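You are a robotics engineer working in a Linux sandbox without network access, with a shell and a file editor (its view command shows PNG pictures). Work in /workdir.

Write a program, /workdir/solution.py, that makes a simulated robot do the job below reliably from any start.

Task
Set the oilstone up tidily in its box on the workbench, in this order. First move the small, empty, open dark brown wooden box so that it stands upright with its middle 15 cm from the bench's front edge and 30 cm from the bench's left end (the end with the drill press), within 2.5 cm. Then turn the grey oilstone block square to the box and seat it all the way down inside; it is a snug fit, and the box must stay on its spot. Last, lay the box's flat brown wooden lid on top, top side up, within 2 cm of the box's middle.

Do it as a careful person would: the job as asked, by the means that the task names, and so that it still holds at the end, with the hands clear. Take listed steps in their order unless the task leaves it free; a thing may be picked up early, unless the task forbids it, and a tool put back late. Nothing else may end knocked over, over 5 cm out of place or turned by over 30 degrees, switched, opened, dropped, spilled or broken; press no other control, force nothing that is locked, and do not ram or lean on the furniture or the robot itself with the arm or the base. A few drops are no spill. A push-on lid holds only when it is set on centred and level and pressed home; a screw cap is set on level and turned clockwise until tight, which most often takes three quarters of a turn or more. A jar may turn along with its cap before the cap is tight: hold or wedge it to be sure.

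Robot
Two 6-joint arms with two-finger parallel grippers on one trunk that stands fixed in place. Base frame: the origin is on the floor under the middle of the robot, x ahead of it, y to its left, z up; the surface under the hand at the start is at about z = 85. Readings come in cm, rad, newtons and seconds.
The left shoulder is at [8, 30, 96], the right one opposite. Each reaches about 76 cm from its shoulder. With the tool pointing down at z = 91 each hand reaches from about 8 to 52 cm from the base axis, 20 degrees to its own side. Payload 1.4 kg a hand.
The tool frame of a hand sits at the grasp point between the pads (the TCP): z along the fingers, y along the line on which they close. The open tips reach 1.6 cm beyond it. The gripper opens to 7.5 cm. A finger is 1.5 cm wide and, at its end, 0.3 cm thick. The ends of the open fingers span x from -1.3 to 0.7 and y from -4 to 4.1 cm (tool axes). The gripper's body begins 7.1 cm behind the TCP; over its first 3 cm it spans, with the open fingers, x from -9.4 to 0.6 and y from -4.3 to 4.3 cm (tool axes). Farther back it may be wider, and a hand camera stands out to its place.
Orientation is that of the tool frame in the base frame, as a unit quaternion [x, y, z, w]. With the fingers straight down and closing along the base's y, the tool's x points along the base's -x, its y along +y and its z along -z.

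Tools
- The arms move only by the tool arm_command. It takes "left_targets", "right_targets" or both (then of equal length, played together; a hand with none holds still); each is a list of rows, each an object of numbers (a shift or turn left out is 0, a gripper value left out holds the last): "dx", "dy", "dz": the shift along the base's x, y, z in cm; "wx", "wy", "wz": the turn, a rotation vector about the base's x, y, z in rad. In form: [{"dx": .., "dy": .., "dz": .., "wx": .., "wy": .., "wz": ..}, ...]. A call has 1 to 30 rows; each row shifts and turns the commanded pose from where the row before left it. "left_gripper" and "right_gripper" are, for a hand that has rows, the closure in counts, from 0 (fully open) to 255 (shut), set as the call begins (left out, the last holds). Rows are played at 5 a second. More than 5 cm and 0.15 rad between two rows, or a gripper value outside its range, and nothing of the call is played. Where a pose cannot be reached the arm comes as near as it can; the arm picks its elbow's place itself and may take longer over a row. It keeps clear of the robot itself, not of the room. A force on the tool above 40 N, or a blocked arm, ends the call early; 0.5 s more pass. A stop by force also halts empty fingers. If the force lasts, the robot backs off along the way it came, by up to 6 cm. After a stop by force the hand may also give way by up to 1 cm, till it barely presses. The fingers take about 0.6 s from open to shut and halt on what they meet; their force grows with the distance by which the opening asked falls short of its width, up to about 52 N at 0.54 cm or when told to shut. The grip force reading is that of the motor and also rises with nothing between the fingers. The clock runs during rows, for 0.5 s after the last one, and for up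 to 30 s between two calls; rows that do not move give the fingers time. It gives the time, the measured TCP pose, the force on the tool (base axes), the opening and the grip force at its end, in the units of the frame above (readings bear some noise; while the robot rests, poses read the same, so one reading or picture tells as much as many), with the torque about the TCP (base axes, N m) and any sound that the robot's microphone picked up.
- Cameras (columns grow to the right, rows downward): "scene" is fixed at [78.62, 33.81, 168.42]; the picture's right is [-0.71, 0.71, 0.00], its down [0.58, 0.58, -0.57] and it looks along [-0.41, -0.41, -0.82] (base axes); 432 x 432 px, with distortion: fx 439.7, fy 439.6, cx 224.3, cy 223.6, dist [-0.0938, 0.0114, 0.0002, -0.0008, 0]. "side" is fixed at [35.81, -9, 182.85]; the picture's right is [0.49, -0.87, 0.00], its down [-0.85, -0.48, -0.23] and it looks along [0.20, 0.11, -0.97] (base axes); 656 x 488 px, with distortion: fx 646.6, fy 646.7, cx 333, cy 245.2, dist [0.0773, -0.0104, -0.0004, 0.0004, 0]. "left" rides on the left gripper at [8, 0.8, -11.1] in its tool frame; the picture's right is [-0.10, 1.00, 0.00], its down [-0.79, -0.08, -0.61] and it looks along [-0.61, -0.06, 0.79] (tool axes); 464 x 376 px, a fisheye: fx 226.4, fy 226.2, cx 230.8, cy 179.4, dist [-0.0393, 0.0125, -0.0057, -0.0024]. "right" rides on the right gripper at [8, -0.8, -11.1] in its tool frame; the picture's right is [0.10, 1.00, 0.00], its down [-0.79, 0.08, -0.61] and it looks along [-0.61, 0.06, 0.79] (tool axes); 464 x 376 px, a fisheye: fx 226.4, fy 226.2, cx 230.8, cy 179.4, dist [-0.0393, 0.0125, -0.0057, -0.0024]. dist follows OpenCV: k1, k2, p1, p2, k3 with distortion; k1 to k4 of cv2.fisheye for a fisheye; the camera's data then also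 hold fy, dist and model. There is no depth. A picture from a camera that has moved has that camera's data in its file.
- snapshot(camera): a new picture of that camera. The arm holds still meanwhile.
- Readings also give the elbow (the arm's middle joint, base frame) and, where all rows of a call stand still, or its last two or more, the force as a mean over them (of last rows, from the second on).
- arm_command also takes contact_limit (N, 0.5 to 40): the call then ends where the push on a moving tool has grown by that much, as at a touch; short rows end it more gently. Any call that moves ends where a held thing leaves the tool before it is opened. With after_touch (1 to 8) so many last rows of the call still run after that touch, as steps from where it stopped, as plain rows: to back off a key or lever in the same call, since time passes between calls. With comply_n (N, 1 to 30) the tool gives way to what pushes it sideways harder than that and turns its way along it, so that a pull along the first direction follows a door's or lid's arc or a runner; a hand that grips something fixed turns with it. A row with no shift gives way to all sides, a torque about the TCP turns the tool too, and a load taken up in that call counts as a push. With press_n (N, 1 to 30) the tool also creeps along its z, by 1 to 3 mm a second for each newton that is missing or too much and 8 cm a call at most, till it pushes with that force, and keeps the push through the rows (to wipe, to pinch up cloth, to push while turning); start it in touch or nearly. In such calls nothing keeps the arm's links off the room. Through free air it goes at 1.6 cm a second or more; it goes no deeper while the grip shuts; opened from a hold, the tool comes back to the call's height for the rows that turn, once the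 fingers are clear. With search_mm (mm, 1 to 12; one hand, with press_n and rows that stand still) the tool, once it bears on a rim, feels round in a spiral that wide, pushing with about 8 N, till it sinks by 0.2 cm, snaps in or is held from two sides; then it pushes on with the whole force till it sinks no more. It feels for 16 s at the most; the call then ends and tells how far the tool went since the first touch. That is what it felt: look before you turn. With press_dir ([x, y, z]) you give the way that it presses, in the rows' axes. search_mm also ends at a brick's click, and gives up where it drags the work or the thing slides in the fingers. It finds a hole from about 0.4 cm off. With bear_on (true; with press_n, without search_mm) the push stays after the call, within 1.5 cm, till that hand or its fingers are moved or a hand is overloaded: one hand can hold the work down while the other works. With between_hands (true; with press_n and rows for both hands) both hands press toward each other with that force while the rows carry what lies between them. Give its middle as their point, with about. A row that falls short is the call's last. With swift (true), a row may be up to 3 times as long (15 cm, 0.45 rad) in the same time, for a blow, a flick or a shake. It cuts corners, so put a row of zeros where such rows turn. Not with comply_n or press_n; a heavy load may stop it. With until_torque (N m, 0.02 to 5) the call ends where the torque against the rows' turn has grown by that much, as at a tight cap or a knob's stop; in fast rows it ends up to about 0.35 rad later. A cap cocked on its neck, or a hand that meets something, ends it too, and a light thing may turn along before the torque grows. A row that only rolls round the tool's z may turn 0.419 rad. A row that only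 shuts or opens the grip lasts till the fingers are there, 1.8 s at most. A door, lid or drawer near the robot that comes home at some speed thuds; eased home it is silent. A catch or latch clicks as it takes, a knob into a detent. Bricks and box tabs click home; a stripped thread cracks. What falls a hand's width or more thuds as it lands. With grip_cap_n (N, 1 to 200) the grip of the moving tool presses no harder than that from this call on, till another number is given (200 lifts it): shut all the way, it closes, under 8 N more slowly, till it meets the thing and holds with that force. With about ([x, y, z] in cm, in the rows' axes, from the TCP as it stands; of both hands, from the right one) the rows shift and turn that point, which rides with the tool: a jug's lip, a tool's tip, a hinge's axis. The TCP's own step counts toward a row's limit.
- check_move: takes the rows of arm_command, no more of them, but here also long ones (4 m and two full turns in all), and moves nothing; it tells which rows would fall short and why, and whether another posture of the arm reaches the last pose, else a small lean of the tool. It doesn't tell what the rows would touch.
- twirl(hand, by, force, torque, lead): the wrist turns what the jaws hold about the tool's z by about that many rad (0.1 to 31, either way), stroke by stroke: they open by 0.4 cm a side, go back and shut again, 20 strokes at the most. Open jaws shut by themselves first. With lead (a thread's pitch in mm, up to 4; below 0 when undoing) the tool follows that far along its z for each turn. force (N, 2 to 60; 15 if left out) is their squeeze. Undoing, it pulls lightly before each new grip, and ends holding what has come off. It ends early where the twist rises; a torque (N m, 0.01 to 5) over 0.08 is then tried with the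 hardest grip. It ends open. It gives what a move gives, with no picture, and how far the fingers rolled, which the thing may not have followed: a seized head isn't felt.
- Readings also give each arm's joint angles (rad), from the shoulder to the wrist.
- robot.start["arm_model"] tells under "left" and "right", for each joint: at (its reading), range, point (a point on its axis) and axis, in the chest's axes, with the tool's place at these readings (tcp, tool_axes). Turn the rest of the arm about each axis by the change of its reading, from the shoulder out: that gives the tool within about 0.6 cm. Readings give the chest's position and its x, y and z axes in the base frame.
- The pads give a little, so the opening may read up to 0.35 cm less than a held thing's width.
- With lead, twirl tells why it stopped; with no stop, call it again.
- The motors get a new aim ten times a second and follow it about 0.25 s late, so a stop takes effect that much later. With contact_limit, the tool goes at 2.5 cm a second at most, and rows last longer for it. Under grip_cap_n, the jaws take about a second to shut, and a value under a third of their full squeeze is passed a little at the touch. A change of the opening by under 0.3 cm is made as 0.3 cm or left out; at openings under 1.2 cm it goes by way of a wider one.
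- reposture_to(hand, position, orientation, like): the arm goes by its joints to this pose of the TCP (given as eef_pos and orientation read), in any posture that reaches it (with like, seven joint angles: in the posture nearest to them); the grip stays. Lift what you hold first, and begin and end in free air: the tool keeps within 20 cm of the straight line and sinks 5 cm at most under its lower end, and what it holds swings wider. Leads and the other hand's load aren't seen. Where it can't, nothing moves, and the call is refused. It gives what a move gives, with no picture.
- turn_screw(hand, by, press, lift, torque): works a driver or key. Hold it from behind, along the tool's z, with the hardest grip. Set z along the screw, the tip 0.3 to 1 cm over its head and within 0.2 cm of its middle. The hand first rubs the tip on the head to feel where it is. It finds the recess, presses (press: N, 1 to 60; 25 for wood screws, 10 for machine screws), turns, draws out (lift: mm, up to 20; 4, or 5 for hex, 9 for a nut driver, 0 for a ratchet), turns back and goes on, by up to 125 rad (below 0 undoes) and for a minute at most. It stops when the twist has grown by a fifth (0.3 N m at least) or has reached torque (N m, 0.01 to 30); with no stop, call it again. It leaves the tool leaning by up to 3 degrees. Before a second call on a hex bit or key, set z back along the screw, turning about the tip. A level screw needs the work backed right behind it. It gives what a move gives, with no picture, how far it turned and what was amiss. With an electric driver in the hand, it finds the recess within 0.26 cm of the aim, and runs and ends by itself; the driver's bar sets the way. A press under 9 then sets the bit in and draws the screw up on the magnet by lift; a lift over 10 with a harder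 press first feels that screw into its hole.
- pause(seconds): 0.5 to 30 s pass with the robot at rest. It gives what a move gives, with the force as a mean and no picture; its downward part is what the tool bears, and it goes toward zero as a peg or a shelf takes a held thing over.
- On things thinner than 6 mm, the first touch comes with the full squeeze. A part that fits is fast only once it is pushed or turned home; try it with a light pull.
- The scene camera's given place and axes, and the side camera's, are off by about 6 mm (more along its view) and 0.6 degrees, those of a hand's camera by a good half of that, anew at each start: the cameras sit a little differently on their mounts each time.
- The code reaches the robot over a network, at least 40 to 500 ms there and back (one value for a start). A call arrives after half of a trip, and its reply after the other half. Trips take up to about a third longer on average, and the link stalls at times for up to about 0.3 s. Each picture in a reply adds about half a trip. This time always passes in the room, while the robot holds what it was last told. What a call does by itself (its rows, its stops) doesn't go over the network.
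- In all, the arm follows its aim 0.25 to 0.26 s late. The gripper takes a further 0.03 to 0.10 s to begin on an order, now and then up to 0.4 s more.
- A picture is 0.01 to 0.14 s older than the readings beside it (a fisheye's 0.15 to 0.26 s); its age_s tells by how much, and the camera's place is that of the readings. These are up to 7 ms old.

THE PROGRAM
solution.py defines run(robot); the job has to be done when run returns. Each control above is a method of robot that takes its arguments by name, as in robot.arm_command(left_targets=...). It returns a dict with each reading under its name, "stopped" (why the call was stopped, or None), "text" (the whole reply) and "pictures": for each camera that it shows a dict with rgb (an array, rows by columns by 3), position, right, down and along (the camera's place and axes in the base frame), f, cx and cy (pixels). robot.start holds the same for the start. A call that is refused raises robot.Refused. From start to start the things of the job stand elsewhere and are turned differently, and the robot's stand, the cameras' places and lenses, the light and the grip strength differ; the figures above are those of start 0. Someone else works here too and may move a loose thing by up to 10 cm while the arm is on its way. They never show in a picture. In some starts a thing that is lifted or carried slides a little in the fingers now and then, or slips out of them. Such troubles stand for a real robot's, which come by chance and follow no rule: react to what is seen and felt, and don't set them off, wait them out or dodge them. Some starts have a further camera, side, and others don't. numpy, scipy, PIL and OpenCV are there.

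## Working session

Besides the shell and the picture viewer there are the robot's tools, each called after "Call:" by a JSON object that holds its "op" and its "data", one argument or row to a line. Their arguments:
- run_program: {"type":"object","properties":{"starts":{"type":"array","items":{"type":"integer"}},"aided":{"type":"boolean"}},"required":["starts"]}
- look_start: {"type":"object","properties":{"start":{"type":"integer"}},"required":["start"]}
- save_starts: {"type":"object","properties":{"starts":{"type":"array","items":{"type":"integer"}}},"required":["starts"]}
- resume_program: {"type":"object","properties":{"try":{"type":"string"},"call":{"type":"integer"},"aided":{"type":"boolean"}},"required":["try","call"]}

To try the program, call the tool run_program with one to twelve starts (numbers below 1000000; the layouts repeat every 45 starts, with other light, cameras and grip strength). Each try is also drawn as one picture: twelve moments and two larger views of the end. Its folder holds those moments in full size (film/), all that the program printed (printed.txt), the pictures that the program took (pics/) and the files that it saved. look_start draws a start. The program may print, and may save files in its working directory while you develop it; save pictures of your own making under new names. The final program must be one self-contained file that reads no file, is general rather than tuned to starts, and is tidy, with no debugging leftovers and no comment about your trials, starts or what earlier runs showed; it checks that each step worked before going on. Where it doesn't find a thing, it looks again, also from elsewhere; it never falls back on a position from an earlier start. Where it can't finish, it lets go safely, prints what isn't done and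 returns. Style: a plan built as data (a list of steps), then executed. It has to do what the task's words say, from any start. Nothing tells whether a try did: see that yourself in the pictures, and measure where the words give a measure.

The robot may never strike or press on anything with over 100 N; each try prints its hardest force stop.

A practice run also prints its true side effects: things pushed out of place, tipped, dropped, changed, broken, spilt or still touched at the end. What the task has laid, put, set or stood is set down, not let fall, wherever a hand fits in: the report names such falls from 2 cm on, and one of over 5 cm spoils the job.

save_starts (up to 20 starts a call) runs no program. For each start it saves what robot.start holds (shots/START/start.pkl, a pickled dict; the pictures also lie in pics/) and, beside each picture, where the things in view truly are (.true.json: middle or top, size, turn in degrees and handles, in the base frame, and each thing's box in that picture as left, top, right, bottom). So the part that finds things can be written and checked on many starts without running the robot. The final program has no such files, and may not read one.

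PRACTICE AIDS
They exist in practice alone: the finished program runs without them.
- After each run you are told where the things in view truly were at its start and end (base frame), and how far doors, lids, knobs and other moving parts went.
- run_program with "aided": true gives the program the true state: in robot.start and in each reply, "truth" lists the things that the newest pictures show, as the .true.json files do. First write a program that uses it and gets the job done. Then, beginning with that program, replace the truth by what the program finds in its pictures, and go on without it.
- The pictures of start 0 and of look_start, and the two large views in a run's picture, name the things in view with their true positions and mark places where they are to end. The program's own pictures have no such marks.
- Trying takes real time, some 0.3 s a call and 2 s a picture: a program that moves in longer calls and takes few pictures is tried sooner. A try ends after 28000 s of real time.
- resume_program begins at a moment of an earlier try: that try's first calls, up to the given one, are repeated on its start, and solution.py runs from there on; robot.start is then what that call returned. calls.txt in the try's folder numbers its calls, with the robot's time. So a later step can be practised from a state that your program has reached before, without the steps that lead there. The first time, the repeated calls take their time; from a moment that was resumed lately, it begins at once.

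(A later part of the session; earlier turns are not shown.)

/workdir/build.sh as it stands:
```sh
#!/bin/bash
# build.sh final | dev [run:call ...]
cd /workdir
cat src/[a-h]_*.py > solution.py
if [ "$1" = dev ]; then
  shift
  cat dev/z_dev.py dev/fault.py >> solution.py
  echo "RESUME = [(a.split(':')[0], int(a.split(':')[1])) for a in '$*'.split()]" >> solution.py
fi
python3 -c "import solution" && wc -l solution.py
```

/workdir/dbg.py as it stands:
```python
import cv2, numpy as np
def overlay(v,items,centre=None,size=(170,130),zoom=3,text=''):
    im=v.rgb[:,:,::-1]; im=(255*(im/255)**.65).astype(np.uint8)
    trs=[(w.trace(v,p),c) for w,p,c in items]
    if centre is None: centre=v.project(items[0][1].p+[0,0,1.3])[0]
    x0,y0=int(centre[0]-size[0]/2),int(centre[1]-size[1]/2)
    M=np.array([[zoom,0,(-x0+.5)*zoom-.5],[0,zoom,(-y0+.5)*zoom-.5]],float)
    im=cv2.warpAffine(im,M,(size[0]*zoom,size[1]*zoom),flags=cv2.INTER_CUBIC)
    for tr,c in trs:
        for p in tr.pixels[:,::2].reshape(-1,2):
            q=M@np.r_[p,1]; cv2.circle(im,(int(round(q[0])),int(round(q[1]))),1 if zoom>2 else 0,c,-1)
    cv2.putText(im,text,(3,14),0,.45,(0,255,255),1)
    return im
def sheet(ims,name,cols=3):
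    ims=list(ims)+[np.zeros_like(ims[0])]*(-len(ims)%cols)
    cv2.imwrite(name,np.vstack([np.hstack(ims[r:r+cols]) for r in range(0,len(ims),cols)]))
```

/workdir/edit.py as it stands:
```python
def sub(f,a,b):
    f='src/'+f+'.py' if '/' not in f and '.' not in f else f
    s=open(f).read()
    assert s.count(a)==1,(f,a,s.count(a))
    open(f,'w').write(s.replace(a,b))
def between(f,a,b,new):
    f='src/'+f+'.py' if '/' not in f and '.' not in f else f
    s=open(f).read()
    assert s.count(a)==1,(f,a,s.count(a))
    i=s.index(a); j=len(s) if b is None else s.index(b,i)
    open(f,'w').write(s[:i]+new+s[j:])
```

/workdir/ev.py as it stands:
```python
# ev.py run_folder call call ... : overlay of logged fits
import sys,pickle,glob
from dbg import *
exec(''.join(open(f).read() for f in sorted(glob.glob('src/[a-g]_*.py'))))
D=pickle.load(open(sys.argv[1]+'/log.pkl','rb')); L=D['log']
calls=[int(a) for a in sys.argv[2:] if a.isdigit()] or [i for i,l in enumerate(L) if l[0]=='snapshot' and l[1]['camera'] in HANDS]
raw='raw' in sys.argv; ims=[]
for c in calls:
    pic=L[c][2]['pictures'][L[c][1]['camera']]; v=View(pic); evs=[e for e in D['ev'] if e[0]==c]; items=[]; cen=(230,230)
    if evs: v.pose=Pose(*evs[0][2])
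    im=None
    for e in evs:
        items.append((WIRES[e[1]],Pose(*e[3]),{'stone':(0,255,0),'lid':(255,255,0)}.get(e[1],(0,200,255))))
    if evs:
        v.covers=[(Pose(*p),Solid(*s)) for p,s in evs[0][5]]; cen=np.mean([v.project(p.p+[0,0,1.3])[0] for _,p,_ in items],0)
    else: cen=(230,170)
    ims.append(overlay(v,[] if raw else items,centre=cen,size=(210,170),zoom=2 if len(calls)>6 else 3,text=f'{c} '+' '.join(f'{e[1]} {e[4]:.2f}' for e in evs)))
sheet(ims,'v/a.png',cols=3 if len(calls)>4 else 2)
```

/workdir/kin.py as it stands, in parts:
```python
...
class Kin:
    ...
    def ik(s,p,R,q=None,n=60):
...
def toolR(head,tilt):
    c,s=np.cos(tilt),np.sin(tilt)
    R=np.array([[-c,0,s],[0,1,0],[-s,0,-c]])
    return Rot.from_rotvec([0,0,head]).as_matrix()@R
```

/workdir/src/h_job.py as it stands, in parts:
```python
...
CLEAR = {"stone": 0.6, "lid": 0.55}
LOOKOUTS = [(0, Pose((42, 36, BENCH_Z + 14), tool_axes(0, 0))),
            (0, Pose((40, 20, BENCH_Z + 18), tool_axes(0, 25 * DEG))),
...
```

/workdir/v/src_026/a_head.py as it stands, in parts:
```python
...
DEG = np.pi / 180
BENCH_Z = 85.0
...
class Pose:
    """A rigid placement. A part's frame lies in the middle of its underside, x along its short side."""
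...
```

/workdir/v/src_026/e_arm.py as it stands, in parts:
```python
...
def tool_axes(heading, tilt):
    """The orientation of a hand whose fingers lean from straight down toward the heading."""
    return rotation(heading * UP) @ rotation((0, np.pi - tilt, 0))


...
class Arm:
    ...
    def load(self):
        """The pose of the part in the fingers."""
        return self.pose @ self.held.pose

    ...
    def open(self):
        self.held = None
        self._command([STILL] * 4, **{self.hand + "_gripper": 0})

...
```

```bash
cd /workdir; cat > /tmp/q.py <<'E'
import pickle, numpy as np
from kin import *
np.set_printoptions(precision=2, suppress=True, linewidth=200)
L = pickle.load(open('runs/026_start22/log.pkl','rb'))['log']
K = Kin(L[0][2]['arm_model']['left'])
for p,t in [((42,36,99),0),((40,36,98),0),((40,36,98),5),((40,36,99),10),((39,36,99),10),((21,33,100),0),((21,33,99),0),((22,33,99),5),((21,33,100),8),((40,20,103),25),((40,8,101),25),((36.8,30,96),0),((30,31,98),0)]:
    q,e = K.ik(np.array(p,float), toolR(0,np.radians(t)), n=300)
    print(p,t,q,round(e,2))
E
PYTHONPATH=. python3 /tmp/q.py; grep -l "snap left.*\n.*REPORT left" runs/*/notes.txt | head -1; grep -H "REPORT left front \[" runs/*/notes.txt | cut -c1-110
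```

```text
(42, 36, 99) 0 [-0.15  0.56  1.06  1.52  1.57 -0.15] 0.0
(40, 36, 98) 0 [-0.16  0.46  1.25  1.43  1.57 -0.15] 0.0
(40, 36, 98) 5 [-0.16  0.37  1.37  1.31  1.56 -0.16] 0.0
(40, 36, 99) 10 [-0.17  0.29  1.44  1.24  1.54 -0.17] 0.0
(39, 36, 99) 10 [-0.17  0.25  1.49  1.23  1.54 -0.17] 0.0
(21, 33, 100) 0 [-0.15 -0.29  1.99  1.44  1.57 -0.15] 0.01
(21, 33, 99) 0 [-0.15 -0.29  2.03  1.4   1.57 -0.15] 0.01
(22, 33, 99) 5 [-0.16 -0.33  2.05  1.34  1.56 -0.16] 0.0
(21, 33, 100) 8 [-0.17 -0.41  2.05  1.36  1.55 -0.17] 0.0
(40, 20, 103) 25 [0.31 0.1  1.53 1.09 1.7  0.28] 0.0
(40, 8, 101) 25 [0.62 0.32 1.33 1.12 1.82 0.57] 0.0
(36.8, 30, 96) 0 [0.   0.31 1.55 1.29 1.57 0.  ] 0.0
(30, 31, 98) 0 [-0.04  0.05  1.78  1.32  1.57 -0.04] 0.0
runs/012_start2/notes.txt:[8] REPORT left front [39.47  0.67  1.   -0.03] corner [40.33 33.46] stone [52.7 18.
runs/023_start14/notes.txt:[7] REPORT left front [42.11 -1.1   1.    0.05] corner [40.47 32.96] stone [51.  20
runs/023_start18/notes.txt:[8] REPORT left front [38.95  0.57  1.   -0.02] corner [39.67 33.5 ] stone [58.3 12
runs/024_start13/notes.txt:[7] REPORT left front [43.71  0.71  1.   -0.03] corner [44.98 38.49] box [55.  29.1
runs/024_start18/notes.txt:[7] REPORT left front [38.96  0.57  1.   -0.02] corner [39.68 33.48] stone [58.6 11
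runs/024_start19/notes.txt:[7] REPORT left front [38.51  0.93  1.   -0.03] corner [39.98 43.12] stone [58.2 33
runs/024_start21/notes.txt:[7] REPORT left front [39.74  0.    1.    0.  ] corner [39.74 37.62] box [60.3 -5.4
runs/025_start18/notes.txt:[7] REPORT left front [38.96  0.57  1.   -0.02] corner [39.68 33.48] stone [58.5 11
runs/025_start19/notes.txt:[7] REPORT left front [38.56  0.81  1.   -0.03] corner [39.85 43.1 ] stone [58.2 33
runs/025_start21/notes.txt:[7] REPORT left front [39.77  0.    1.    0.  ] corner [39.77 37.63] box [60.3 -5.5
runs/026_start22/notes.txt:[13] REPORT left front [40.98  0.32  1.   -0.01] corner [41.42 33.38] stone [48.8  
runs/026_start29/notes.txt:[8] REPORT left front [39.75  0.22  1.   -0.01] corner [40.08 38.26] lid [58.6 41.1
runs/mock_blind/notes.txt:[8] REPORT left front [39.95  0.    1.   -0.  ] corner [39.95 33.15] box [57.2 -1.7]
runs/mock_noside/notes.txt:[7] REPORT left front [39.95  0.    1.   -0.  ] corner [39.95 33.15] box [57.2 -1.7grep: warning: stray \ before n
```

```bash
cd /workdir; cat > /tmp/e.py <<'E'
from edit import *
sub('h_job', "LOOKOUTS = [(0, Pose((42, 36, BENCH_Z + 14), tool_axes(0, 0))),", "LOOKOUTS = [(0, Pose((41, 36, BENCH_Z + 14), tool_axes(0, 5 * DEG))),")
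E
PYTHONPATH=. python3 /tmp/e.py; ./build.sh dev; ls runs | grep -v mock | sed 's/.*_start//' | sort -n | uniq -c | awk '{printf "%s:%s ", $2, $1}'
```

```text
1535 solution.py
0:3 1:5 2:3 3:5 4:4 5:6 6:4 7:2 8:3 9:1 10:2 11:1 12:2 13:4 14:1 15:1 16:2 17:1 18:3 19:2 20:2 21:2 22:1 23:1 24:3 25:1 26:1 27:1 28:2 29:1 
```

Call:
{"op": "run_program", "data": {
  "starts": [54,56,59,60,62,67,68,74],
  "aided": true
}}

```text
start 54: the program ran to its end; ended at 177 s after 108 calls; force stops 0; side effects: none; picture: runs/027_start54/film.png
truly, at the start (base frame, cm): oilstone box middle [57.0, -6.1, 86.3], turned -60.0 degrees; workbench left end top [53.0, 11.0, 85.0], turned -90.0 degrees; oilstone middle [55.0, 29.8, 86.3], turned 103.0 degrees; oilstone box top [57.0, -6.1, 85.5], turned -60.0 degrees; oilstone box lid middle [53.1, -16.2, 85.5], turned 68.0 degrees; raw lid casting middle [68.0, -26.5, 85.7], turned -90.0 degrees; lid blank middle [68.0, -36.0, 85.5], turned -90.0 degrees; lid blank middle [69.5, -31.5, 85.5], turned -90.0 degrees; raw lid casting middle [69.5, -22.5, 85.7], turned -90.0 degrees; needle file middle [66.7, -46.5, 85.1], turned -86.0 degrees; mixing cup middle [71.0, -17.5, 87.4], turned -90.0 degrees; safety goggles middle [75.0, 20.0, 88.7], turned -75.0 degrees; stirring stick middle [75.0, -26.5, 85.1], turned -82.0 degrees; silicone lid mould middle [73.0, -45.0, 86.6], turned -90.0 degrees; kitchen scale tare button middle [69.5, -7.5, 86.9], slid to -0.0 (shut 0.0, open 0.2); part-a resin bottle middle [81.5, -35.0, 90.6], turned -80.0 degrees
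truly, at the end (base frame, cm): oilstone box middle [55.0, 3.2, 86.3], turned -90.0 degrees; workbench left end top [53.0, 11.0, 85.0], turned -90.0 degrees; oilstone middle [55.1, 3.2, 86.8], turned 90.0 degrees; oilstone box top [55.0, 3.2, 85.5], turned -90.0 degrees; oilstone box lid middle [54.9, 3.3, 88.5], turned 89.0 degrees
truly, parts that move: kitchen scale tare button slides from 0 (shut) to 2 (open) mm: -0 at the start, -0 to -0 on the way, -0 at the end; drill chuck turns from 0 (shut) to 360 (open) degrees: 0 at the start, 0 to 0 on the way, 0 at the end; drill quill slides from 0 (shut) to 34 (open) mm: -0 at the start, -0 to -0 on the way, -0 at the end; drill press switch turns from -24 (shut) to 24 (open) degrees: -24 at the start, -24 to -24 on the way, -24 at the end
Setback: the box is not where it was
The oilstone is set up in its box.
calls 109

start 56: the program ran to its end; ended at 188 s after 105 calls; force stops 0; side effects: none; picture: runs/027_start56/film.png
truly, at the start (base frame, cm): oilstone box middle [62.9, -6.0, 86.3], turned -90.0 degrees; workbench left end top [53.0, 16.0, 85.0], turned -90.0 degrees; oilstone middle [55.7, 30.7, 86.3], turned -86.0 degrees; oilstone box top [62.9, -6.0, 85.5], turned -90.0 degrees; oilstone box lid middle [53.9, -23.1, 85.5], turned 148.0 degrees; lid blank middle [68.0, -31.0, 85.5], turned -90.0 degrees; raw lid casting middle [68.0, -21.5, 85.7], turned -90.0 degrees; needle file middle [66.7, -41.5, 85.1], turned -86.0 degrees; lid blank middle [69.5, -26.5, 85.5], turned -90.0 degrees; raw lid casting middle [69.5, -17.5, 85.7], turned -90.0 degrees; safety goggles middle [75.0, 25.0, 88.7], turned -75.0 degrees; silicone lid mould middle [73.0, -40.0, 86.6],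 turned -90.0 degrees; mixing cup middle [71.0, -12.5, 87.4], turned -90.0 degrees; stirring stick middle [75.0, -21.5, 85.1], turned -82.0 degrees; kitchen scale tare button middle [69.5, -2.5, 86.9], slid to -0.0 (shut 0.0, open 0.2); red marking pen middle [73.7, -52.4, 85.3], turned 136.0 degrees
truly, at the end (base frame, cm): oilstone box middle [54.6, 8.1, 86.3], turned -80.0 degrees; workbench left end top [53.0, 16.0, 85.0], turned -90.0 degrees; oilstone middle [54.7, 8.1, 86.8], turned -80.0 degrees; oilstone box top [54.6, 8.1, 85.5], turned -80.0 degrees; oilstone box lid middle [54.6, 8.2, 88.2], turned 100.0 degrees
truly, parts that move: kitchen scale tare button slides from 0 (shut) to 2 (open) mm: -0 at the start, -0 to -0 on the way, -0 at the end; drill chuck turns from 0 (shut) to 360 (open) degrees: 0 at the start, 0 to 0 on the way, 0 at the end; drill quill slides from 0 (shut) to 34 (open) mm: -0 at the start, -0 to -0 on the way, -0 at the end; drill feed lever turns from 0 (shut) to 80 (open) degrees: -0 at the start, -0 to -0 on the way, -0 at the end; drill press switch turns from -24 (shut) to 24 (open) degrees: -24 at the start, -24 to -24 on the way, -24 at the end
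The oilstone is set up in its box.
calls 106

start 59: the program ran to its end; ended at 182 s after 109 calls; force stops 0; side effects: none; picture: runs/027_start59/film.png
truly, at the start (base frame, cm): oilstone box middle [55.6, -11.6, 86.3], turned -80.0 degrees; workbench left end top [53.0, 11.0, 85.0], turned -90.0 degrees; oilstone middle [49.4, 20.4, 86.3], turned -31.0 degrees; oilstone box top [55.6, -11.6, 85.5], turned -80.0 degrees; oilstone box lid middle [43.3, -11.9, 85.5], turned -33.0 degrees; raw lid casting middle [68.0, -26.5, 85.7], turned -90.0 degrees; lid blank middle [68.0, -36.0, 85.5], turned -90.0 degrees; lid blank middle [69.5, -31.5, 85.5], turned -90.0 degrees; raw lid casting middle [69.5, -22.5, 85.7], turned -90.0 degrees; needle file middle [66.7, -46.5, 85.1], turned -86.0 degrees; mixing cup middle [71.0, -17.5, 87.4], turned -90.0 degrees; safety goggles middle [75.0, 20.0, 88.7], turned -75.0 degrees; stirring stick middle [75.0, -26.5, 85.1], turned -82.0 degrees; silicone lid mould middle [73.0, -45.0, 86.6], turned -90.0 degrees; kitchen scale tare button middle [69.5, -7.5, 86.9], slid to -0.0 (shut 0.0, open 0.2); part-a resin bottle middle [81.5, -35.0, 90.6], turned -80.0 degrees
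truly, at the end (base frame, cm): oilstone box middle [55.3, 2.7, 86.3], turned -30.0 degrees; workbench left end top [53.0, 11.0, 85.0], turned -90.0 degrees; oilstone middle [55.4, 2.7, 86.8], turned -29.0 degrees; oilstone box top [55.3, 2.7, 85.5], turned -30.0 degrees; oilstone box lid middle [54.9, 3.5, 88.6], turned -29.0 degrees
truly, parts that move: kitchen scale tare button slides from 0 (shut) to 2 (open) mm: -0 at the start, -0 to -0 on the way, -0 at the end; drill chuck turns from 0 (shut) to 360 (open) degrees: 0 at the start, 0 to 0 on the way, 0 at the end; drill feed lever turns from 0 (shut) to 80 (open) degrees: -0 at the start, -0 to -0 on the way, -0 at the end; disc sander switch turns from -24 (shut) to 24 (open) degrees: -24 at the start, -24 to -24 on the way, -24 at the end; drill press switch turns from -24 (shut) to 24 (open) degrees: -24 at the start, -24 to -24 on the way, -24 at the end; drill quill slides from 0 (shut) to 34 (open) mm: -0 at the start, -0 to -0 on the way, -0 at the end
The oilstone is set up in its box.
calls 110

start 60: the program ran to its end; ended at 190 s after 112 calls; force stops 0; side effects: none; picture: runs/027_start60/film.png
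truly, at the start (base frame, cm): oilstone box middle [63.2, -21.8, 86.3], turned -169.0 degrees; workbench left end top [58.0, 11.0, 85.0], turned -90.0 degrees; oilstone middle [55.8, 15.1, 86.3], turned -75.0 degrees; oilstone box top [63.2, -21.8, 85.5], turned -169.0 degrees; oilstone box lid middle [49.7, -38.0, 85.5], turned -44.0 degrees; raw lid casting middle [73.0, -26.5, 85.7], turned -90.0 degrees; lid blank middle [73.0, -36.0, 85.5], turned -90.0 degrees; lid blank middle [74.5, -31.5, 85.5], turned -90.0 degrees; raw lid casting middle [74.5, -22.5, 85.7], turned -90.0 degrees; needle file middle [71.7, -46.5, 85.1], turned -86.0 degrees; mixing cup middle [76.0, -17.5, 87.4], turned -90.0 degrees; safety goggles middle [80.0, 20.0, 88.7], turned -75.0 degrees; stirring stick middle [80.0, -26.5, 85.1], turned -82.0 degrees; silicone lid mould middle [78.0, -45.0, 86.6], turned -90.0 degrees; kitchen scale tare button middle [74.5, -7.5, 86.9], slid to -0.0 (shut 0.0, open 0.2)
truly, at the end (base frame, cm): oilstone box middle [60.8, 3.2, 86.3], turned -131.0 degrees; workbench left end top [58.0, 11.0, 85.0], turned -90.0 degrees; oilstone middle [60.9, 3.1, 86.8], turned -131.0 degrees; oilstone box top [60.8, 3.2, 85.5], turned -131.0 degrees; oilstone box lid middle [61.0, 3.7, 88.7], turned 49.0 degrees
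truly, parts that move: kitchen scale tare button slides from 0 (shut) to 2 (open) mm: -0 at the start, -0 to -0 on the way, -0 at the end; drill press switch turns from -24 (shut) to 24 (open) degrees: -24 at the start, -24 to -24 on the way, -24 at the end; drill chuck turns from 0 (shut) to 360 (open) degrees: 0 at the start, 0 to 0 on the way, 0 at the end; drill feed lever turns from 0 (shut) to 80 (open) degrees: -0 at the start, -0 to -0 on the way, -0 at the end; drill quill slides from 0 (shut) to 34 (open) mm: -0 at the start, -0 to -0 on the way, -0 at the end; disc sander switch turns from -24 (shut) to 24 (open) degrees: -24 at the start, -24 to -24 on the way, -24 at the end
The oilstone is set up in its box.
calls 113

start 62: the program ran to its end; ended at 218 s after 115 calls; force stops 0; side effects: none; picture: runs/027_start62/film.png
truly, at the start (base frame, cm): oilstone box middle [57.0, 2.8, 86.3], turned -60.0 degrees; workbench left end top [53.0, 16.0, 85.0], turned -90.0 degrees; oilstone middle [47.8, 31.4, 86.3], turned -173.0 degrees; oilstone box top [57.0, 2.8, 85.5], turned -60.0 degrees; oilstone box lid middle [51.7, -7.3, 85.5], turned 40.0 degrees; lid blank middle [68.0, -31.0, 85.5], turned -90.0 degrees; raw lid casting middle [68.0, -21.5, 85.7], turned -90.0 degrees; needle file middle [66.7, -41.5, 85.1], turned -86.0 degrees; lid blank middle [69.5, -26.5, 85.5], turned -90.0 degrees; raw lid casting middle [69.5, -17.5, 85.7], turned -90.0 degrees; safety goggles middle [75.0, 25.0, 88.7], turned -75.0 degrees; silicone lid mould middle [73.0, -40.0, 86.6], turned -90.0 degrees; mixing cup middle [71.0, -12.5, 87.4], turned -90.0 degrees; stirring stick middle [75.0, -21.5, 85.1], turned -82.0 degrees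; kitchen scale tare button middle [69.5, -2.5, 86.9], slid to -0.0 (shut 0.0, open 0.2); red marking pen middle [73.7, -52.4, 85.3], turned 136.0 degrees
truly, at the end (base frame, cm): oilstone box middle [54.9, 7.3, 86.3], turned 6.0 degrees; workbench left end top [53.0, 16.0, 85.0], turned -90.0 degrees; oilstone box top [54.9, 7.3, 85.5], turned 6.0 degrees; oilstone box lid middle [54.9, 7.6, 88.5], turned 7.0 degrees
truly, parts that move: kitchen scale tare button slides from 0 (shut) to 2 (open) mm: -0 at the start, -0 to -0 on the way, -0 at the end; drill chuck turns from 0 (shut) to 360 (open) degrees: 0 at the start, 0 to 0 on the way, 0 at the end; drill feed lever turns from 0 (shut) to 80 (open) degrees: -0 at the start, -0 to -0 on the way, -0 at the end; drill quill slides from 0 (shut) to 34 (open) mm: -0 at the start, -0 to -0 on the way, -0 at the end; drill press switch turns from -24 (shut) to 24 (open) degrees: -24 at the start, -24 to -24 on the way, -24 at the end
Setback: the box is not where it was
The oilstone is set up in its box.
calls 116

start 67: the program ran to its end; ended at 451 s after 217 calls; force stops 0; side effects: none; picture: runs/027_start67/film.png
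truly, at the start (base frame, cm): oilstone box middle [57.3, -14.5, 86.3], turned 101.0 degrees; workbench left end top [53.0, 11.0, 85.0], turned -90.0 degrees; oilstone middle [47.2, 9.5, 86.3], turned -2.0 degrees; oilstone box top [57.3, -14.5, 85.5], turned 101.0 degrees; oilstone box lid middle [48.8, -28.8, 85.5], turned -143.0 degrees; raw lid casting middle [68.0, -26.5, 85.7], turned -90.0 degrees; lid blank middle [68.0, -36.0, 85.5], turned -90.0 degrees; lid blank middle [69.5, -31.5, 85.5], turned -90.0 degrees; raw lid casting middle [69.5, -22.5, 85.7], turned -90.0 degrees; needle file middle [66.7, -46.5, 85.1], turned -86.0 degrees; safety goggles middle [75.0, 20.0, 88.7], turned -75.0 degrees; mixing cup middle [71.0, -17.5, 87.4], turned -90.0 degrees; stirring stick middle [75.0, -26.5, 85.1], turned -82.0 degrees; silicone lid mould middle [73.0, -45.0, 86.6], turned -90.0 degrees; kitchen scale tare button middle [69.5, -7.5, 86.9], slid to -0.0 (shut 0.0, open 0.2); part-a resin bottle middle [81.5, -35.0, 90.6], turned -80.0 degrees
truly, at the end (base frame, cm): oilstone box middle [55.6, 3.2, 86.3], turned 151.0 degrees; workbench left end top [53.0, 11.0, 85.0], turned -90.0 degrees; oilstone middle [55.5, 3.2, 86.8], turned -29.0 degrees; oilstone box top [55.6, 3.2, 85.5], turned 151.0 degrees; oilstone box lid middle [55.9, 3.3, 88.7], turned -28.0 degrees
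truly, parts that move: kitchen scale tare button slides from 0 (shut) to 2 (open) mm: -0 at the start, -0 to -0 on the way, -0 at the end; drill press switch turns from -24 (shut) to 24 (open) degrees: -24 at the start, -24 to -24 on the way, -24 at the end; drill feed lever turns from 0 (shut) to 80 (open) degrees: -0 at the start, -0 to -0 on the way, -0 at the end; disc sander switch turns from -24 (shut) to 24 (open) degrees: -24 at the start, -24 to -24 on the way, -24 at the end; sanding disc turns from 0 (shut) to 360 (open) degrees: 0 at the start, 0 to 0 on the way, 0 at the end; drill chuck turns from 0 (shut) to 360 (open) degrees: 0 at the start, 0 to 0 on the way, 0 at the end; drill quill slides from 0 (shut) to 34 (open) mm: -0 at the start, -0 to -0 on the way, -0 at the end
Setback: the box is not where it was
Setback: the stone has caught on the rim
The oilstone is set up in its box.
calls 218

start 68: the program ran to its end; ended at 400 s after 227 calls; force stops 0; side effects: none; picture: runs/027_start68/film.png
truly, at the start (base frame, cm): oilstone box middle [53.3, -5.1, 86.3], turned 154.0 degrees; workbench left end top [48.0, 16.0, 85.0], turned -90.0 degrees; oilstone middle [41.9, 29.2, 86.3], turned -106.0 degrees; oilstone box top [53.3, -5.1, 85.5], turned 154.0 degrees; oilstone box lid middle [53.0, -14.3, 85.5], turned 13.0 degrees; lid blank middle [63.0, -31.0, 85.5], turned -90.0 degrees; raw lid casting middle [63.0, -21.5, 85.7], turned -90.0 degrees; lid blank middle [64.5, -26.5, 85.5], turned -90.0 degrees; needle file middle [61.7, -41.5, 85.1], turned -86.0 degrees; raw lid casting middle [64.5, -17.5, 85.7], turned -90.0 degrees; safety goggles middle [70.0, 25.0, 88.7], turned -75.0 degrees; silicone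 lid mould middle [68.0, -40.0, 86.6], turned -90.0 degrees; mixing cup middle [66.0, -12.5, 87.4], turned -90.0 degrees; stirring stick middle [70.0, -21.5, 85.1], turned -82.0 degrees; part-a resin bottle middle [76.5, -30.0, 90.6], turned -80.0 degrees; red marking pen middle [68.7, -52.4, 85.3], turned 136.0 degrees
truly, at the end (base frame, cm): oilstone box middle [49.7, 8.2, 86.3], turned -137.0 degrees; workbench left end top [48.0, 16.0, 85.0], turned -90.0 degrees; oilstone middle [49.7, 8.3, 86.8], turned -138.0 degrees; oilstone box top [49.7, 8.2, 85.5], turned -137.0 degrees; oilstone box lid middle [49.8, 8.4, 88.2], turned 42.0 degrees; needle file middle [61.7, -41.5, 85.1], turned -86.0 degrees; lid blank middle [63.0, -31.0, 85.5], turned -90.0 degrees
truly, parts that move: kitchen scale tare button slides from 0 (shut) to 2 (open) mm: -0 at the start, -0 to -0 on the way, -0 at the end; drill press switch turns from -24 (shut) to 24 (open) degrees: -24 at the start, -24 to -24 on the way, -24 at the end; drill feed lever turns from 0 (shut) to 80 (open) degrees: -0 at the start, -0 to -0 on the way, -0 at the end; disc sander switch turns from -24 (shut) to 24 (open) degrees: -24 at the start, -24 to -24 on the way, -24 at the end; drill chuck turns from 0 (shut) to 360 (open) degrees: 0 at the start, 0 to 0 on the way, 0 at the end; drill quill slides from 0 (shut) to 34 (open) mm: -0 at the start, -0 to -0 on the way, -0 at the end
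Setback: the stone is not where it was
Setback: the stone has left the fingers
Setback: the filled is not where it was
The oilstone is set up in its box.
calls 228

start 74: the program ran to its end; ended at 186 s after 113 calls; force stops 0; side effects: none; picture: runs/027_start74/film.png
truly, at the start (base frame, cm): oilstone box middle [62.3, -8.1, 86.3], turned 167.0 degrees; workbench left end top [53.0, 16.0, 85.0], turned -90.0 degrees; oilstone middle [59.3, 18.2, 86.3], turned 177.0 degrees; oilstone box top [62.3, -8.1, 85.5], turned 167.0 degrees; oilstone box lid middle [54.8, -31.4, 85.5], turned 26.0 degrees; lid blank middle [68.0, -31.0, 85.5], turned -90.0 degrees; raw lid casting middle [68.0, -21.5, 85.7], turned -90.0 degrees; needle file middle [66.7, -41.5, 85.1], turned -86.0 degrees; lid blank middle [69.5, -26.5, 85.5], turned -90.0 degrees; raw lid casting middle [69.5, -17.5, 85.7], turned -90.0 degrees; safety goggles middle [75.0, 25.0, 88.7], turned -75.0 degrees; silicone lid mould middle [73.0, -40.0, 86.6], turned -90.0 degrees; mixing cup middle [71.0, -12.5, 87.4], turned -90.0 degrees; stirring stick middle [75.0, -21.5, 85.1], turned -82.0 degrees; kitchen scale tare button middle [69.5, -2.5, 86.9], slid to -0.0 (shut 0.0, open 0.2); red marking pen middle [73.7, -52.4, 85.3], turned 136.0 degrees
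truly, at the end (base frame, cm): oilstone box middle [54.9, 7.9, 86.3], turned -169.0 degrees; workbench left end top [53.0, 16.0, 85.0], turned -90.0 degrees; oilstone middle [54.8, 7.8, 86.8], turned -169.0 degrees; oilstone box top [54.9, 7.9, 85.5], turned -169.0 degrees; oilstone box lid middle [55.1, 8.3, 88.7], turned 10.0 degrees
truly, parts that move: kitchen scale tare button slides from 0 (shut) to 2 (open) mm: -0 at the start, -0 to -0 on the way, -0 at the end; drill feed lever turns from 0 (shut) to 80 (open) degrees: -0 at the start, -0 to -0 on the way, -0 at the end; drill chuck turns from 0 (shut) to 360 (open) degrees: 0 at the start, 0 to 0 on the way, 0 at the end; drill quill slides from 0 (shut) to 34 (open) mm: -0 at the start, -0 to -0 on the way, -0 at the end; disc sander switch turns from -24 (shut) to 24 (open) degrees: -24 at the start, -24 to -24 on the way, -24 at the end; drill press switch turns from -24 (shut) to 24 (open) degrees: -24 at the start, -24 to -24 on the way, -24 at the end
The oilstone is set up in its box.
calls 114
```

```bash
cd /workdir; cat nt.sh ns.sh; for s in 59 60; do echo == $s; awk '/PICK lid/{f=1} f' runs/027_start$s/notes.txt | tail -n 45 | cut -c1-190; done
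```

```text
#!/bin/bash
# nt.sh run from to : compact notes
awk -v a=${2:-0} -v b=${3:-9999} '{n=substr($1,2)+0; if(n>=a&&n<=b) print}' runs/$1/notes.txt | sed -E 's/ F \[[^]]*\]//; s/ t [0-9.]+$//; s/  +/ /g; s/\[ /[/g; s/ \]/]/g; s/, /,/g' | cut -c1-170
#!/bin/bash
# ns.sh run from to : very compact notes
./nt.sh $1 $2 $3 | grep -v -e ' cmd ' -e miss -e REPORT -e LOAD -e LOWER ${4:+-e "$4"} | cut -c1-150 | awk '/snap/{s=$0; sub(/^[^ ]* snap [a-z]* /,"",s); if(s==p) next; p=s} {print}'
== 59
[89]   cmd l [ 0.18  0.41 -0.06] [-0.2 -1.8  0.9]  -> [53.99, 3.03, 91.8] F [8.5, -3.9, 0.8] op 6.37  t 145.6
[90]   snap left box:[55.3, 2.7, 86.3],-30,t0 stone:[55.4, 2.7, 86.8],-30,t0 lid:[54.6, 3.3, 89.7],-29,t2
[90] LOAD lid sc 0.73 d [0. 0. 0.] rot [0. 0. 0.] at [54.64  2.06 88.57] y152.2 l3.0
[90] SIGHT left filled sc 0.59 d [ 0.06  0.03 -0.08] rot [-0.   0.4 -0.2] off [-0.01 -0.76 -1.3 ] slant [ 3.3 -0.5 -0. ]
[91]   cmd l [ 0.1   0.13 -0.14] [ 0.1  0.2 -0.2]  -> [53.94, 3.29, 91.52] F [-1.4, 0.4, -0.6] op 6.37  t 147.3
[92]   snap left box:[55.3, 2.7, 86.3],-30,t0 stone:[55.4, 2.7, 86.8],-30,t0 lid:[54.6, 3.5, 89.6],-30,t2
[92] LOAD lid sc 0.71 d [0. 0. 0.] rot [0. 0. 0.] at [54.52  2.22 88.35] y151.8 l2.7
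[92] SIGHT left filled sc 0.55 d [-0.06  0.03 -0.04] rot [-0.2 -0.   0.4] off [ 0.06 -0.81 -1.26] slant [ 3.5 -0.5 -0. ]
[92] LOWER gap 0.49
[93]   cmd l [ 0.   0.  -0.4] [0. 0. 0.]  -> [54.18, 3.25, 91.45] F [0.3, -0.5, 1.6] op 6.37  t 149.3
[94]   cmd l [-0.11  0.02 -0.4 ] [0. 0. 0.]  -> [54.0, 3.4, 90.85] F [5.6, -3.7, 0.3] op 6.37  t 151.0
[95]   cmd l [-0.02 -0.06 -0.4 ] [0. 0. 0.]  -> [54.11, 3.22, 90.72] F [0.0, 0.0, 2.1] op 6.37  t 152.7
[96]   cmd l [-0.08  0.03 -0.4 ] [0. 0. 0.]  -> [54.21, 3.17, 90.7] F [1.0, -0.7, 2.3] op 6.37  t 154.3
[96] LOWERED [ 0.25 -0.12 -0.77] load [54.87  2.04 87.63] y151.6 l3.8
[97]   cmd l [ 0.1  -0.05  0.47] [-0.2 -0.4 -0. ]  -> [54.25, 3.15, 90.82] F [-2.3, 1.4, -1.2] op 6.37  t 155.8
[98]   cmd l [0. 0. 0.] [0. 0. 0.] 0 -> [54.26, 3.15, 90.84] F [-2.3, 0.8, -0.3] op 7.47  t 157.4
[99]   cmd l [-0.44  0.23  3.  ] [-0. -0.  0.]  -> [53.94, 3.29, 93.95] F [0.1, -0.1, -1.8] op 7.47  t 159.5
[99]    miss [-0.12  0.09 -0.11] [0.2 0.5 0.1]
[100]   cmd l [-2.21  1.18  3.5 ] [ 0. -0. -0.]  -> [51.8, 4.43, 97.88] F [5.4, -1.8, 0.8] op 7.47  t 161.3
[101]   cmd l [ 1.2  -0.54 -1.62] [ 2.3  4.1 -2. ]  -> [52.9, 3.88, 96.22] F [-7.3, 3.5, -1.8] op 7.47  t 163.0
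[101]    miss [0.1  0.01 0.04] [-0.2 -0.2  0. ]
[102]   snap left box:[55.3, 2.7, 86.3],-30,t0 stone:[55.4, 2.7, 86.8],-29,t0 lid:[54.9, 3.5, 88.6],-29,t6
[102] OFFC 0.45 walls 0.65
[102] SEATED lid True whole 0.54 part 0.59 [-0.25 -0.01  2.67] y-0.1 l3.0 far 0.4 tint [-0.51 -0.4  -0.06]
[103]   cmd l [-0.18 -1.03  0.06] [ 0.2  1.6 30. ]  -> [52.81, 2.94, 96.25] F [-6.2, 5.0, -2.0] op 7.47  t 165.6
[103]    miss [-0.08 -0.05  0.01] [ 0.  -0.3 -0.1]
[104]   snap left box:[55.3, 2.7, 86.3],-30,t0 stone:[55.4, 2.7, 86.8],-29,t0 lid:[54.9, 3.5, 88.6],-29,t6
[104] OFFC 0.72 walls 0.63
[104] SEATED lid True whole 0.48 part 0.71 [-0.16 -0.12  2.55] y-0.5 l0.7 far 0.7 tint [-0.59 -0.41 -0.07]
[105]   cmd l [0.92 1.64 0.03] [ -0.6  -4.1 -59.9]  -> [53.71, 4.64, 97.24] F [-6.9, 1.9, -2.8] op 7.47  t 169.1
[105]    miss [ 0.02 -0.01 -0.98] [0.9 0.2 0.1]
[106]   snap left box:[55.3, 2.7, 86.3],-30,t0 stone:[55.4, 2.7, 86.8],-29,t0 lid:[54.9, 3.5, 88.6],-29,t6
[106] OFFC 0.53 walls 0.50
[106] SEATED lid True whole 0.53 part 0.74 [ 0.18 -0.15  2.92] y0.9 l1.7 far 0.7 tint [-0.54 -0.31 -0.06]
[106] NEAR lid [54.92  2.44 87.34] y152.0 l5.8 mid [54.89  2.49 87.89] sc [0.75 0.69 0.74] cpu 7.0
[106] OFFC 0.67 walls 0.71
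[106] OFFC 0.77 walls 0.63
[106] OFFC 0.53 walls 0.52
[107]   cmd l [-32.75  28.33   2.8 ] [22.4 33.8 56.7]  -> [21.41, 33.1, 100.8] F [2.0, -0.2, 1.6] op 7.47  t 181.3
[107]    miss [-0.41 -0.09 -0.8 ] [-0.5  0.9 -0.1]
[108]   snap scene box:[55.3, 2.7, 86.3],-30,t0 stone:[55.4, 2.7, 86.8],-29,t0 lid:[54.9, 3.5, 88.6],-29,t6
[108] REPORT scene front None corner None closed [53.1  2.5] 149 0.51;
[109]   snap side box:[55.3, 2.7, 86.3],-30,t0 stone:[55.4, 2.7, 86.8],-29,t0 lid:[54.9, 3.5, 88.6],-29,t6
[109] REPORT side front None corner None closed [55.6  3.4] 151 0.61;
[109] SURVEY spot [54.36  2.5 ] closed: [54.36  2.93 85.  ] y150.8 l0.0
== 60
[88]   cmd r [ 0.52  7.2  -0.09] [ 0.1  0.8 15.7]  -> [50.07, -23.16, 91.77] F [-4.4, -1.4, -0.3] op 6.36  t 150.1
[89]   cmd r [ 0.87  7.29 -0.53] [-0.1  0.9 15.3]  -> [51.08, -15.89, 91.19] F [-3.3, -1.0, -0.9] op 6.36  t 152.3
[90]   cmd r [0.62 7.27 0.05] [ 0.4  0.5 15.4]  -> [51.57, -8.73, 91.2] F [-3.9, -2.6, -1.2] op 6.36  t 154.6
[91]   cmd r [0.94 7.39 0.05] [ 0.5  0.1 15.3]  -> [52.57, -1.29, 91.32] F [-3.4, -3.3, -0.5] op 6.36  t 156.9
[92]   cmd r [ 0.8   7.26 -0.97] [ 0.4  0.3 15.4]  -> [53.38, 5.91, 90.37] F [-5.2, -4.3, -0.8] op 6.36  t 159.2
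[93]   snap right box:[60.8, 3.2, 86.3],-131,t0 stone:[60.8, 3.1, 86.8],-131,t0 lid:[53.7, 6.3, 89.1],47,t2
[93] LOAD lid sc 0.71 d [ 0.27 -0.11 -0.22] rot [-0.2  2.4  0. ] at [53.93  7.08 88.91] y-131.3 l2.5
[93] SIGHT right filled sc 0.66 d [0.18 1.22 0.34] rot [ 1.2 -0.9  2.5] off [ 0.16 -0.2   0.01] slant [-1.5 -0.   0. ]
[94]   cmd r [ 0.   -0.    0.46] [-0.  0.  0.]  -> [53.32, 5.93, 90.77] F [-0.1, -0.8, -2.5] op 6.36  t 161.2
[94]    miss [0.02 0.02 0.12] [ 0.2 -0.3 -0.4]
[95]   cmd r [ 6.88 -3.22  0.19] [ 3.3 -2.8  2.1]  -> [60.19, 2.81, 91.13] F [-8.6, -4.7, 0.0] op 6.36  t 164.0
[95]    miss [ 0.01 -0.1  -0.17] [-0.1 -0.1 -0.1]
[96]   snap right box:[60.8, 3.2, 86.3],-131,t0 stone:[60.8, 3.1, 86.8],-131,t0 lid:[60.3, 3.4, 89.9],50,t1
[96] LOAD lid sc 0.57 d [0. 0. 0.] rot [0. 0. 0.] at [60.68  2.89 89.4 ] y-128.6 l0.1
[96] SIGHT right filled sc 0.62 d [ 0.1  -0.42 -0.03] rot [-1.1  0.5 -1.1] off [0.   0.11 0.02] slant [-0.4 -0.6  0. ]
[97]   cmd r [ 0.42 -0.09 -0.93] [ 1.2 -1.5 -1.3]  -> [60.66, 2.7, 90.24] F [6.1, 2.7, -0.3] op 6.36  t 166.3
[98]   snap right box:[60.8, 3.2, 86.3],-131,t0 stone:[60.8, 3.1, 86.8],-131,t0 lid:[60.8, 3.4, 88.9],49,t3
[98] LOAD lid sc 0.60 d [0. 0. 0.] rot [0. 0. 0.] at [61.03  3.2  88.59] y-129.7 l3.2
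[98] SIGHT right filled sc 0.70 d [-0.04 -0.04  0.11] rot [-0.1  0.5  0.6] off [ 0.    0.14 -0.09] slant [-0.4 -1.1 -0. ]
[98] LOWER gap 0.58
[99]   cmd r [ 0.   0.  -0.4] [0. 0. 0.]  -> [60.69, 2.69, 90.05] F [-1.9, -0.2, 2.6] op 6.36  t 168.3
[100]   cmd r [-0.06  0.02 -0.4 ] [0. 0. 0.]  -> [60.78, 2.77, 90.08] F [1.7, 1.4, 2.2] op 6.36  t 170.0
[100] LOWERED [ 0.2   0.04 -0.22] load [61.25  3.29 88.26] y-130.0 l4.1
[101]   cmd r [0.09 0.16 0.76] [ 0.4 -0.5  0.1]  -> [60.81, 2.87, 90.16] F [-2.5, -0.9, -0.9] op 6.36  t 171.7
[102]   cmd r [0. 0. 0.] [0. 0. 0.] 0 -> [60.83, 2.85, 90.17] F [-2.1, -1.1, -0.1] op 7.47  t 173.5
[103]   cmd r [-0.32 -0.38  3.  ] [-0. -0. -0.]  -> [60.61, 2.62, 93.01] F [-0.7, 1.0, -1.7] op 7.47  t 175.6
[103]    miss [-0.1  -0.15  0.16] [0. 0. 0.]
[104]   cmd r [-1.61 -1.92  3.5 ] [-0. -0. -0.]  -> [59.2, 0.71, 96.92] F [6.8, 3.9, 0.9] op 7.47  t 177.4
[105]   cmd r [-5.11 -1.81 -1.83] [-13.1  15.8 -18.1]  -> [54.14, -1.02, 96.92] F [-4.5, -2.7, -0.9] op 7.47  t 179.5
[106]   cmd r [-0.05 -0.08 -1.83] [-0.9  1.8 -0.5]  -> [54.11, -1.05, 94.69] F [1.5, 0.6, 0.7] op 7.47  t 181.0
[106]    miss [-0.02 -0.05  0.4 ] [ 0.3 -0.4  0.1]
[107]   snap right box:[60.8, 3.2, 86.3],-131,t0 stone:[60.9, 3.1, 86.8],-131,t0 lid:[61.0, 3.7, 88.7],49,t6
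[107] SEATED lid False whole 0.56 part 0.47 [-0.02 -0.29  2.86] y-2.9 l3.6 far 0.4 tint [-0.32 -0.42 -0.07]
[108]   cmd r [-1.02 -1.7   0.4 ] [ 0.9 -0.4 30. ]  -> [52.92, -2.65, 95.54] F [-2.9, -0.4, -1.7] op 7.47  t 183.5
[108]    miss [ 0.13 -0.08 -0.45] [-0.4  0.2  0.1]
[109]   snap right box:[60.8, 3.2, 86.3],-131,t0 stone:[60.9, 3.1, 86.8],-131,t0 lid:[61.0, 3.7, 88.7],49,t6
[109] OFFC 0.14 walls 0.78
[109] SEATED lid True whole 0.61 part 0.61 [-0.22 -0.02  2.63] y0.2 l0.5 far 0.5 tint [-0.26 -0.41 -0.07]
[110]   cmd r [-31.87 -30.38   4.43] [-19.9  31.2 -58.6]  -> [21.38, -33.14, 100.64] F [2.1, 0.4, 1.1] op 7.47  t 188.6
[110]    miss [-0.38  0.15 -0.64] [0.3 0.8 0.2]
[111]   snap scene box:[60.8, 3.2, 86.3],-131,t0 stone:[60.9, 3.1, 86.8],-131,t0 lid:[61.0, 3.7, 88.7],49,t6
[111] REPORT scene front None corner None closed [61.5  3.7] 48 0.69;
[112]   snap side box:[60.8, 3.2, 86.3],-131,t0 stone:[60.9, 3.1, 86.8],-131,t0 lid:[61.0, 3.7, 88.7],49,t6
[112] REPORT side front None corner None closed [61.   3.8] 49 0.66;
[112] SURVEY spot [60.6  3. ] closed: [61.24  3.7  85.  ] y-132.4 l0.0
```

```bash
cd /workdir; cat > t46.py <<'E'
# lid placement errors over runs, from the notes
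import re, glob, sys, numpy as np, pickle
from scipy.spatial.transform import Rotation as R
np.set_printoptions(precision=2, suppress=True, linewidth=200, sign=' ', floatmode='fixed')
def tr(r, name):
    for t in r.get('truth') or []:
        if t['name'] == name and 'centre' in t: return t
for d in sorted(sum((glob.glob('runs/' + a + '*') for a in sys.argv[1:]), [])):
    try: L = pickle.load(open(d + '/log.pkl', 'rb'))['log']
    except Exception: continue
    N = open(d + '/notes.txt').read().split('\n')
    last = None
    for j, line in enumerate(N):
        if 'LOWER gap' in line and 'SIGHT' in N[j - 1] and 'filled' in N[j - 1] and 'LOAD lid' in N[j - 2]:
            i = int(line[1:line.index(']')]); hand = L[i][1]['camera']; r = L[i][2]
            p = r['pictures'][hand]; along = np.array(p['along']); right = np.array(p['right'])
            lid, st = tr(r, 'oilstone box lid'), tr(r, 'oilstone') or tr(r, 'oilstone box')
            if not lid or not st: continue
            yaw = np.radians(st['yaw']); axes = [np.array([np.cos(yaw + k * np.pi / 2), np.sin(yaw + k * np.pi / 2), 0]) for k in range(4)]
            f = max(axes, key=lambda a: a @ along); M = np.array([f, np.cross([0, 0, 1], f), [0, 0, 1]])
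            e = M @ (np.array(lid['centre']) - (*st['centre'][:2], 88.25))
            k = next(k for k in range(i + 1, len(L)) if L[k][0] == 'snapshot'); r2 = L[k][2]
            l2, s2 = tr(r2, 'oilstone box lid'), tr(r2, 'oilstone') or tr(r2, 'oilstone box')
            e2 = M @ (np.array(l2['centre']) - (*s2['centre'][:2], 88.25)) if l2 and s2 else None
            sc = re.findall(r'sc ([\d.]+)', N[j - 2] + N[j - 1])
            print(d[5:].ljust(13), str(i).rjust(3), hand[0], f'elev {np.degrees(np.arcsin(-along[2])):3.0f}', sc, 'hover', e, f"dyaw {(lid['yaw'] - st['yaw'] + 45) % 90 - 45:3.0f}", 'gap', line.split()[-1], '| end', e2, 't', l2 and l2.get('tilt'))
E
python3 t46.py 011 012 026 027; python3 ev.py runs/027_start59 90 92 >/dev/null
```

```text
026_start22   118 r elev  10 ['0.75', '0.73'] hover [-0.04  0.22  0.75] dyaw   0 gap 0.79 | end [ 0.02  0.14 -0.05] t 0
026_start23    98 r elev  11 ['0.63', '0.74'] hover [-0.14  0.14  0.65] dyaw   1 gap 0.7 | end [ 0.14 -0.00 -0.05] t 0
026_start25   111 l elev  -2 ['0.64', '0.70'] hover [ 0.00  0.00  0.65] dyaw   0 gap 0.55 | end [ 0.09  0.04 -0.05] t 0
026_start26   105 r elev  21 ['0.60', '0.72'] hover [-0.10 -0.20  0.85] dyaw   0 gap 0.67 | end [-0.08 -0.06 -0.05] t 0
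026_start27   105 r elev  -0 ['0.60', '0.74'] hover [-0.05  0.22  0.75] dyaw   0 gap 0.68 | end [ 0.24  0.33  0.45] t 6
026_start28   141 r elev  -0 ['0.38', '0.73'] hover [ 0.22  0.05  0.55] dyaw  -1 gap 0.88 | end [ 0.56 -0.06  0.25] t 5
027_start54    96 r elev   4 ['0.49', '0.69'] hover [-0.20 -0.00  0.85] dyaw   0 gap 0.71 | end [-0.20  0.10  0.25] t 4
027_start56    93 r elev   2 ['0.58', '0.69'] hover [-0.28  0.15  0.75] dyaw   0 gap 0.55 | end [-0.08  0.12 -0.05] t 0
027_start59    92 l elev  14 ['0.71', '0.55'] hover [-1.09  0.29  1.35] dyaw   0 gap 0.49 | end [-0.83  0.44  0.35] t 6
027_start60    98 r elev  -1 ['0.60', '0.70'] hover [ 0.23  0.20  0.65] dyaw   0 gap 0.58 | end [ 0.52  0.32  0.45] t 6
027_start62   102 l elev   3 ['0.66', '0.65'] hover [-0.21 -0.08  0.85] dyaw   1 gap 0.71 | end [-0.21 -0.08  0.25] t 5
027_start67   201 r elev  10 ['0.70', '0.77'] hover [ 0.05 -0.09  0.85] dyaw   1 gap 0.91 | end [ 0.28 -0.30  0.45] t 6
027_start74    97 r elev   4 ['0.53', '0.73'] hover [ 0.04  0.20  0.65] dyaw  -1 gap 0.58 | end [ 0.39  0.43  0.45] t 6
```

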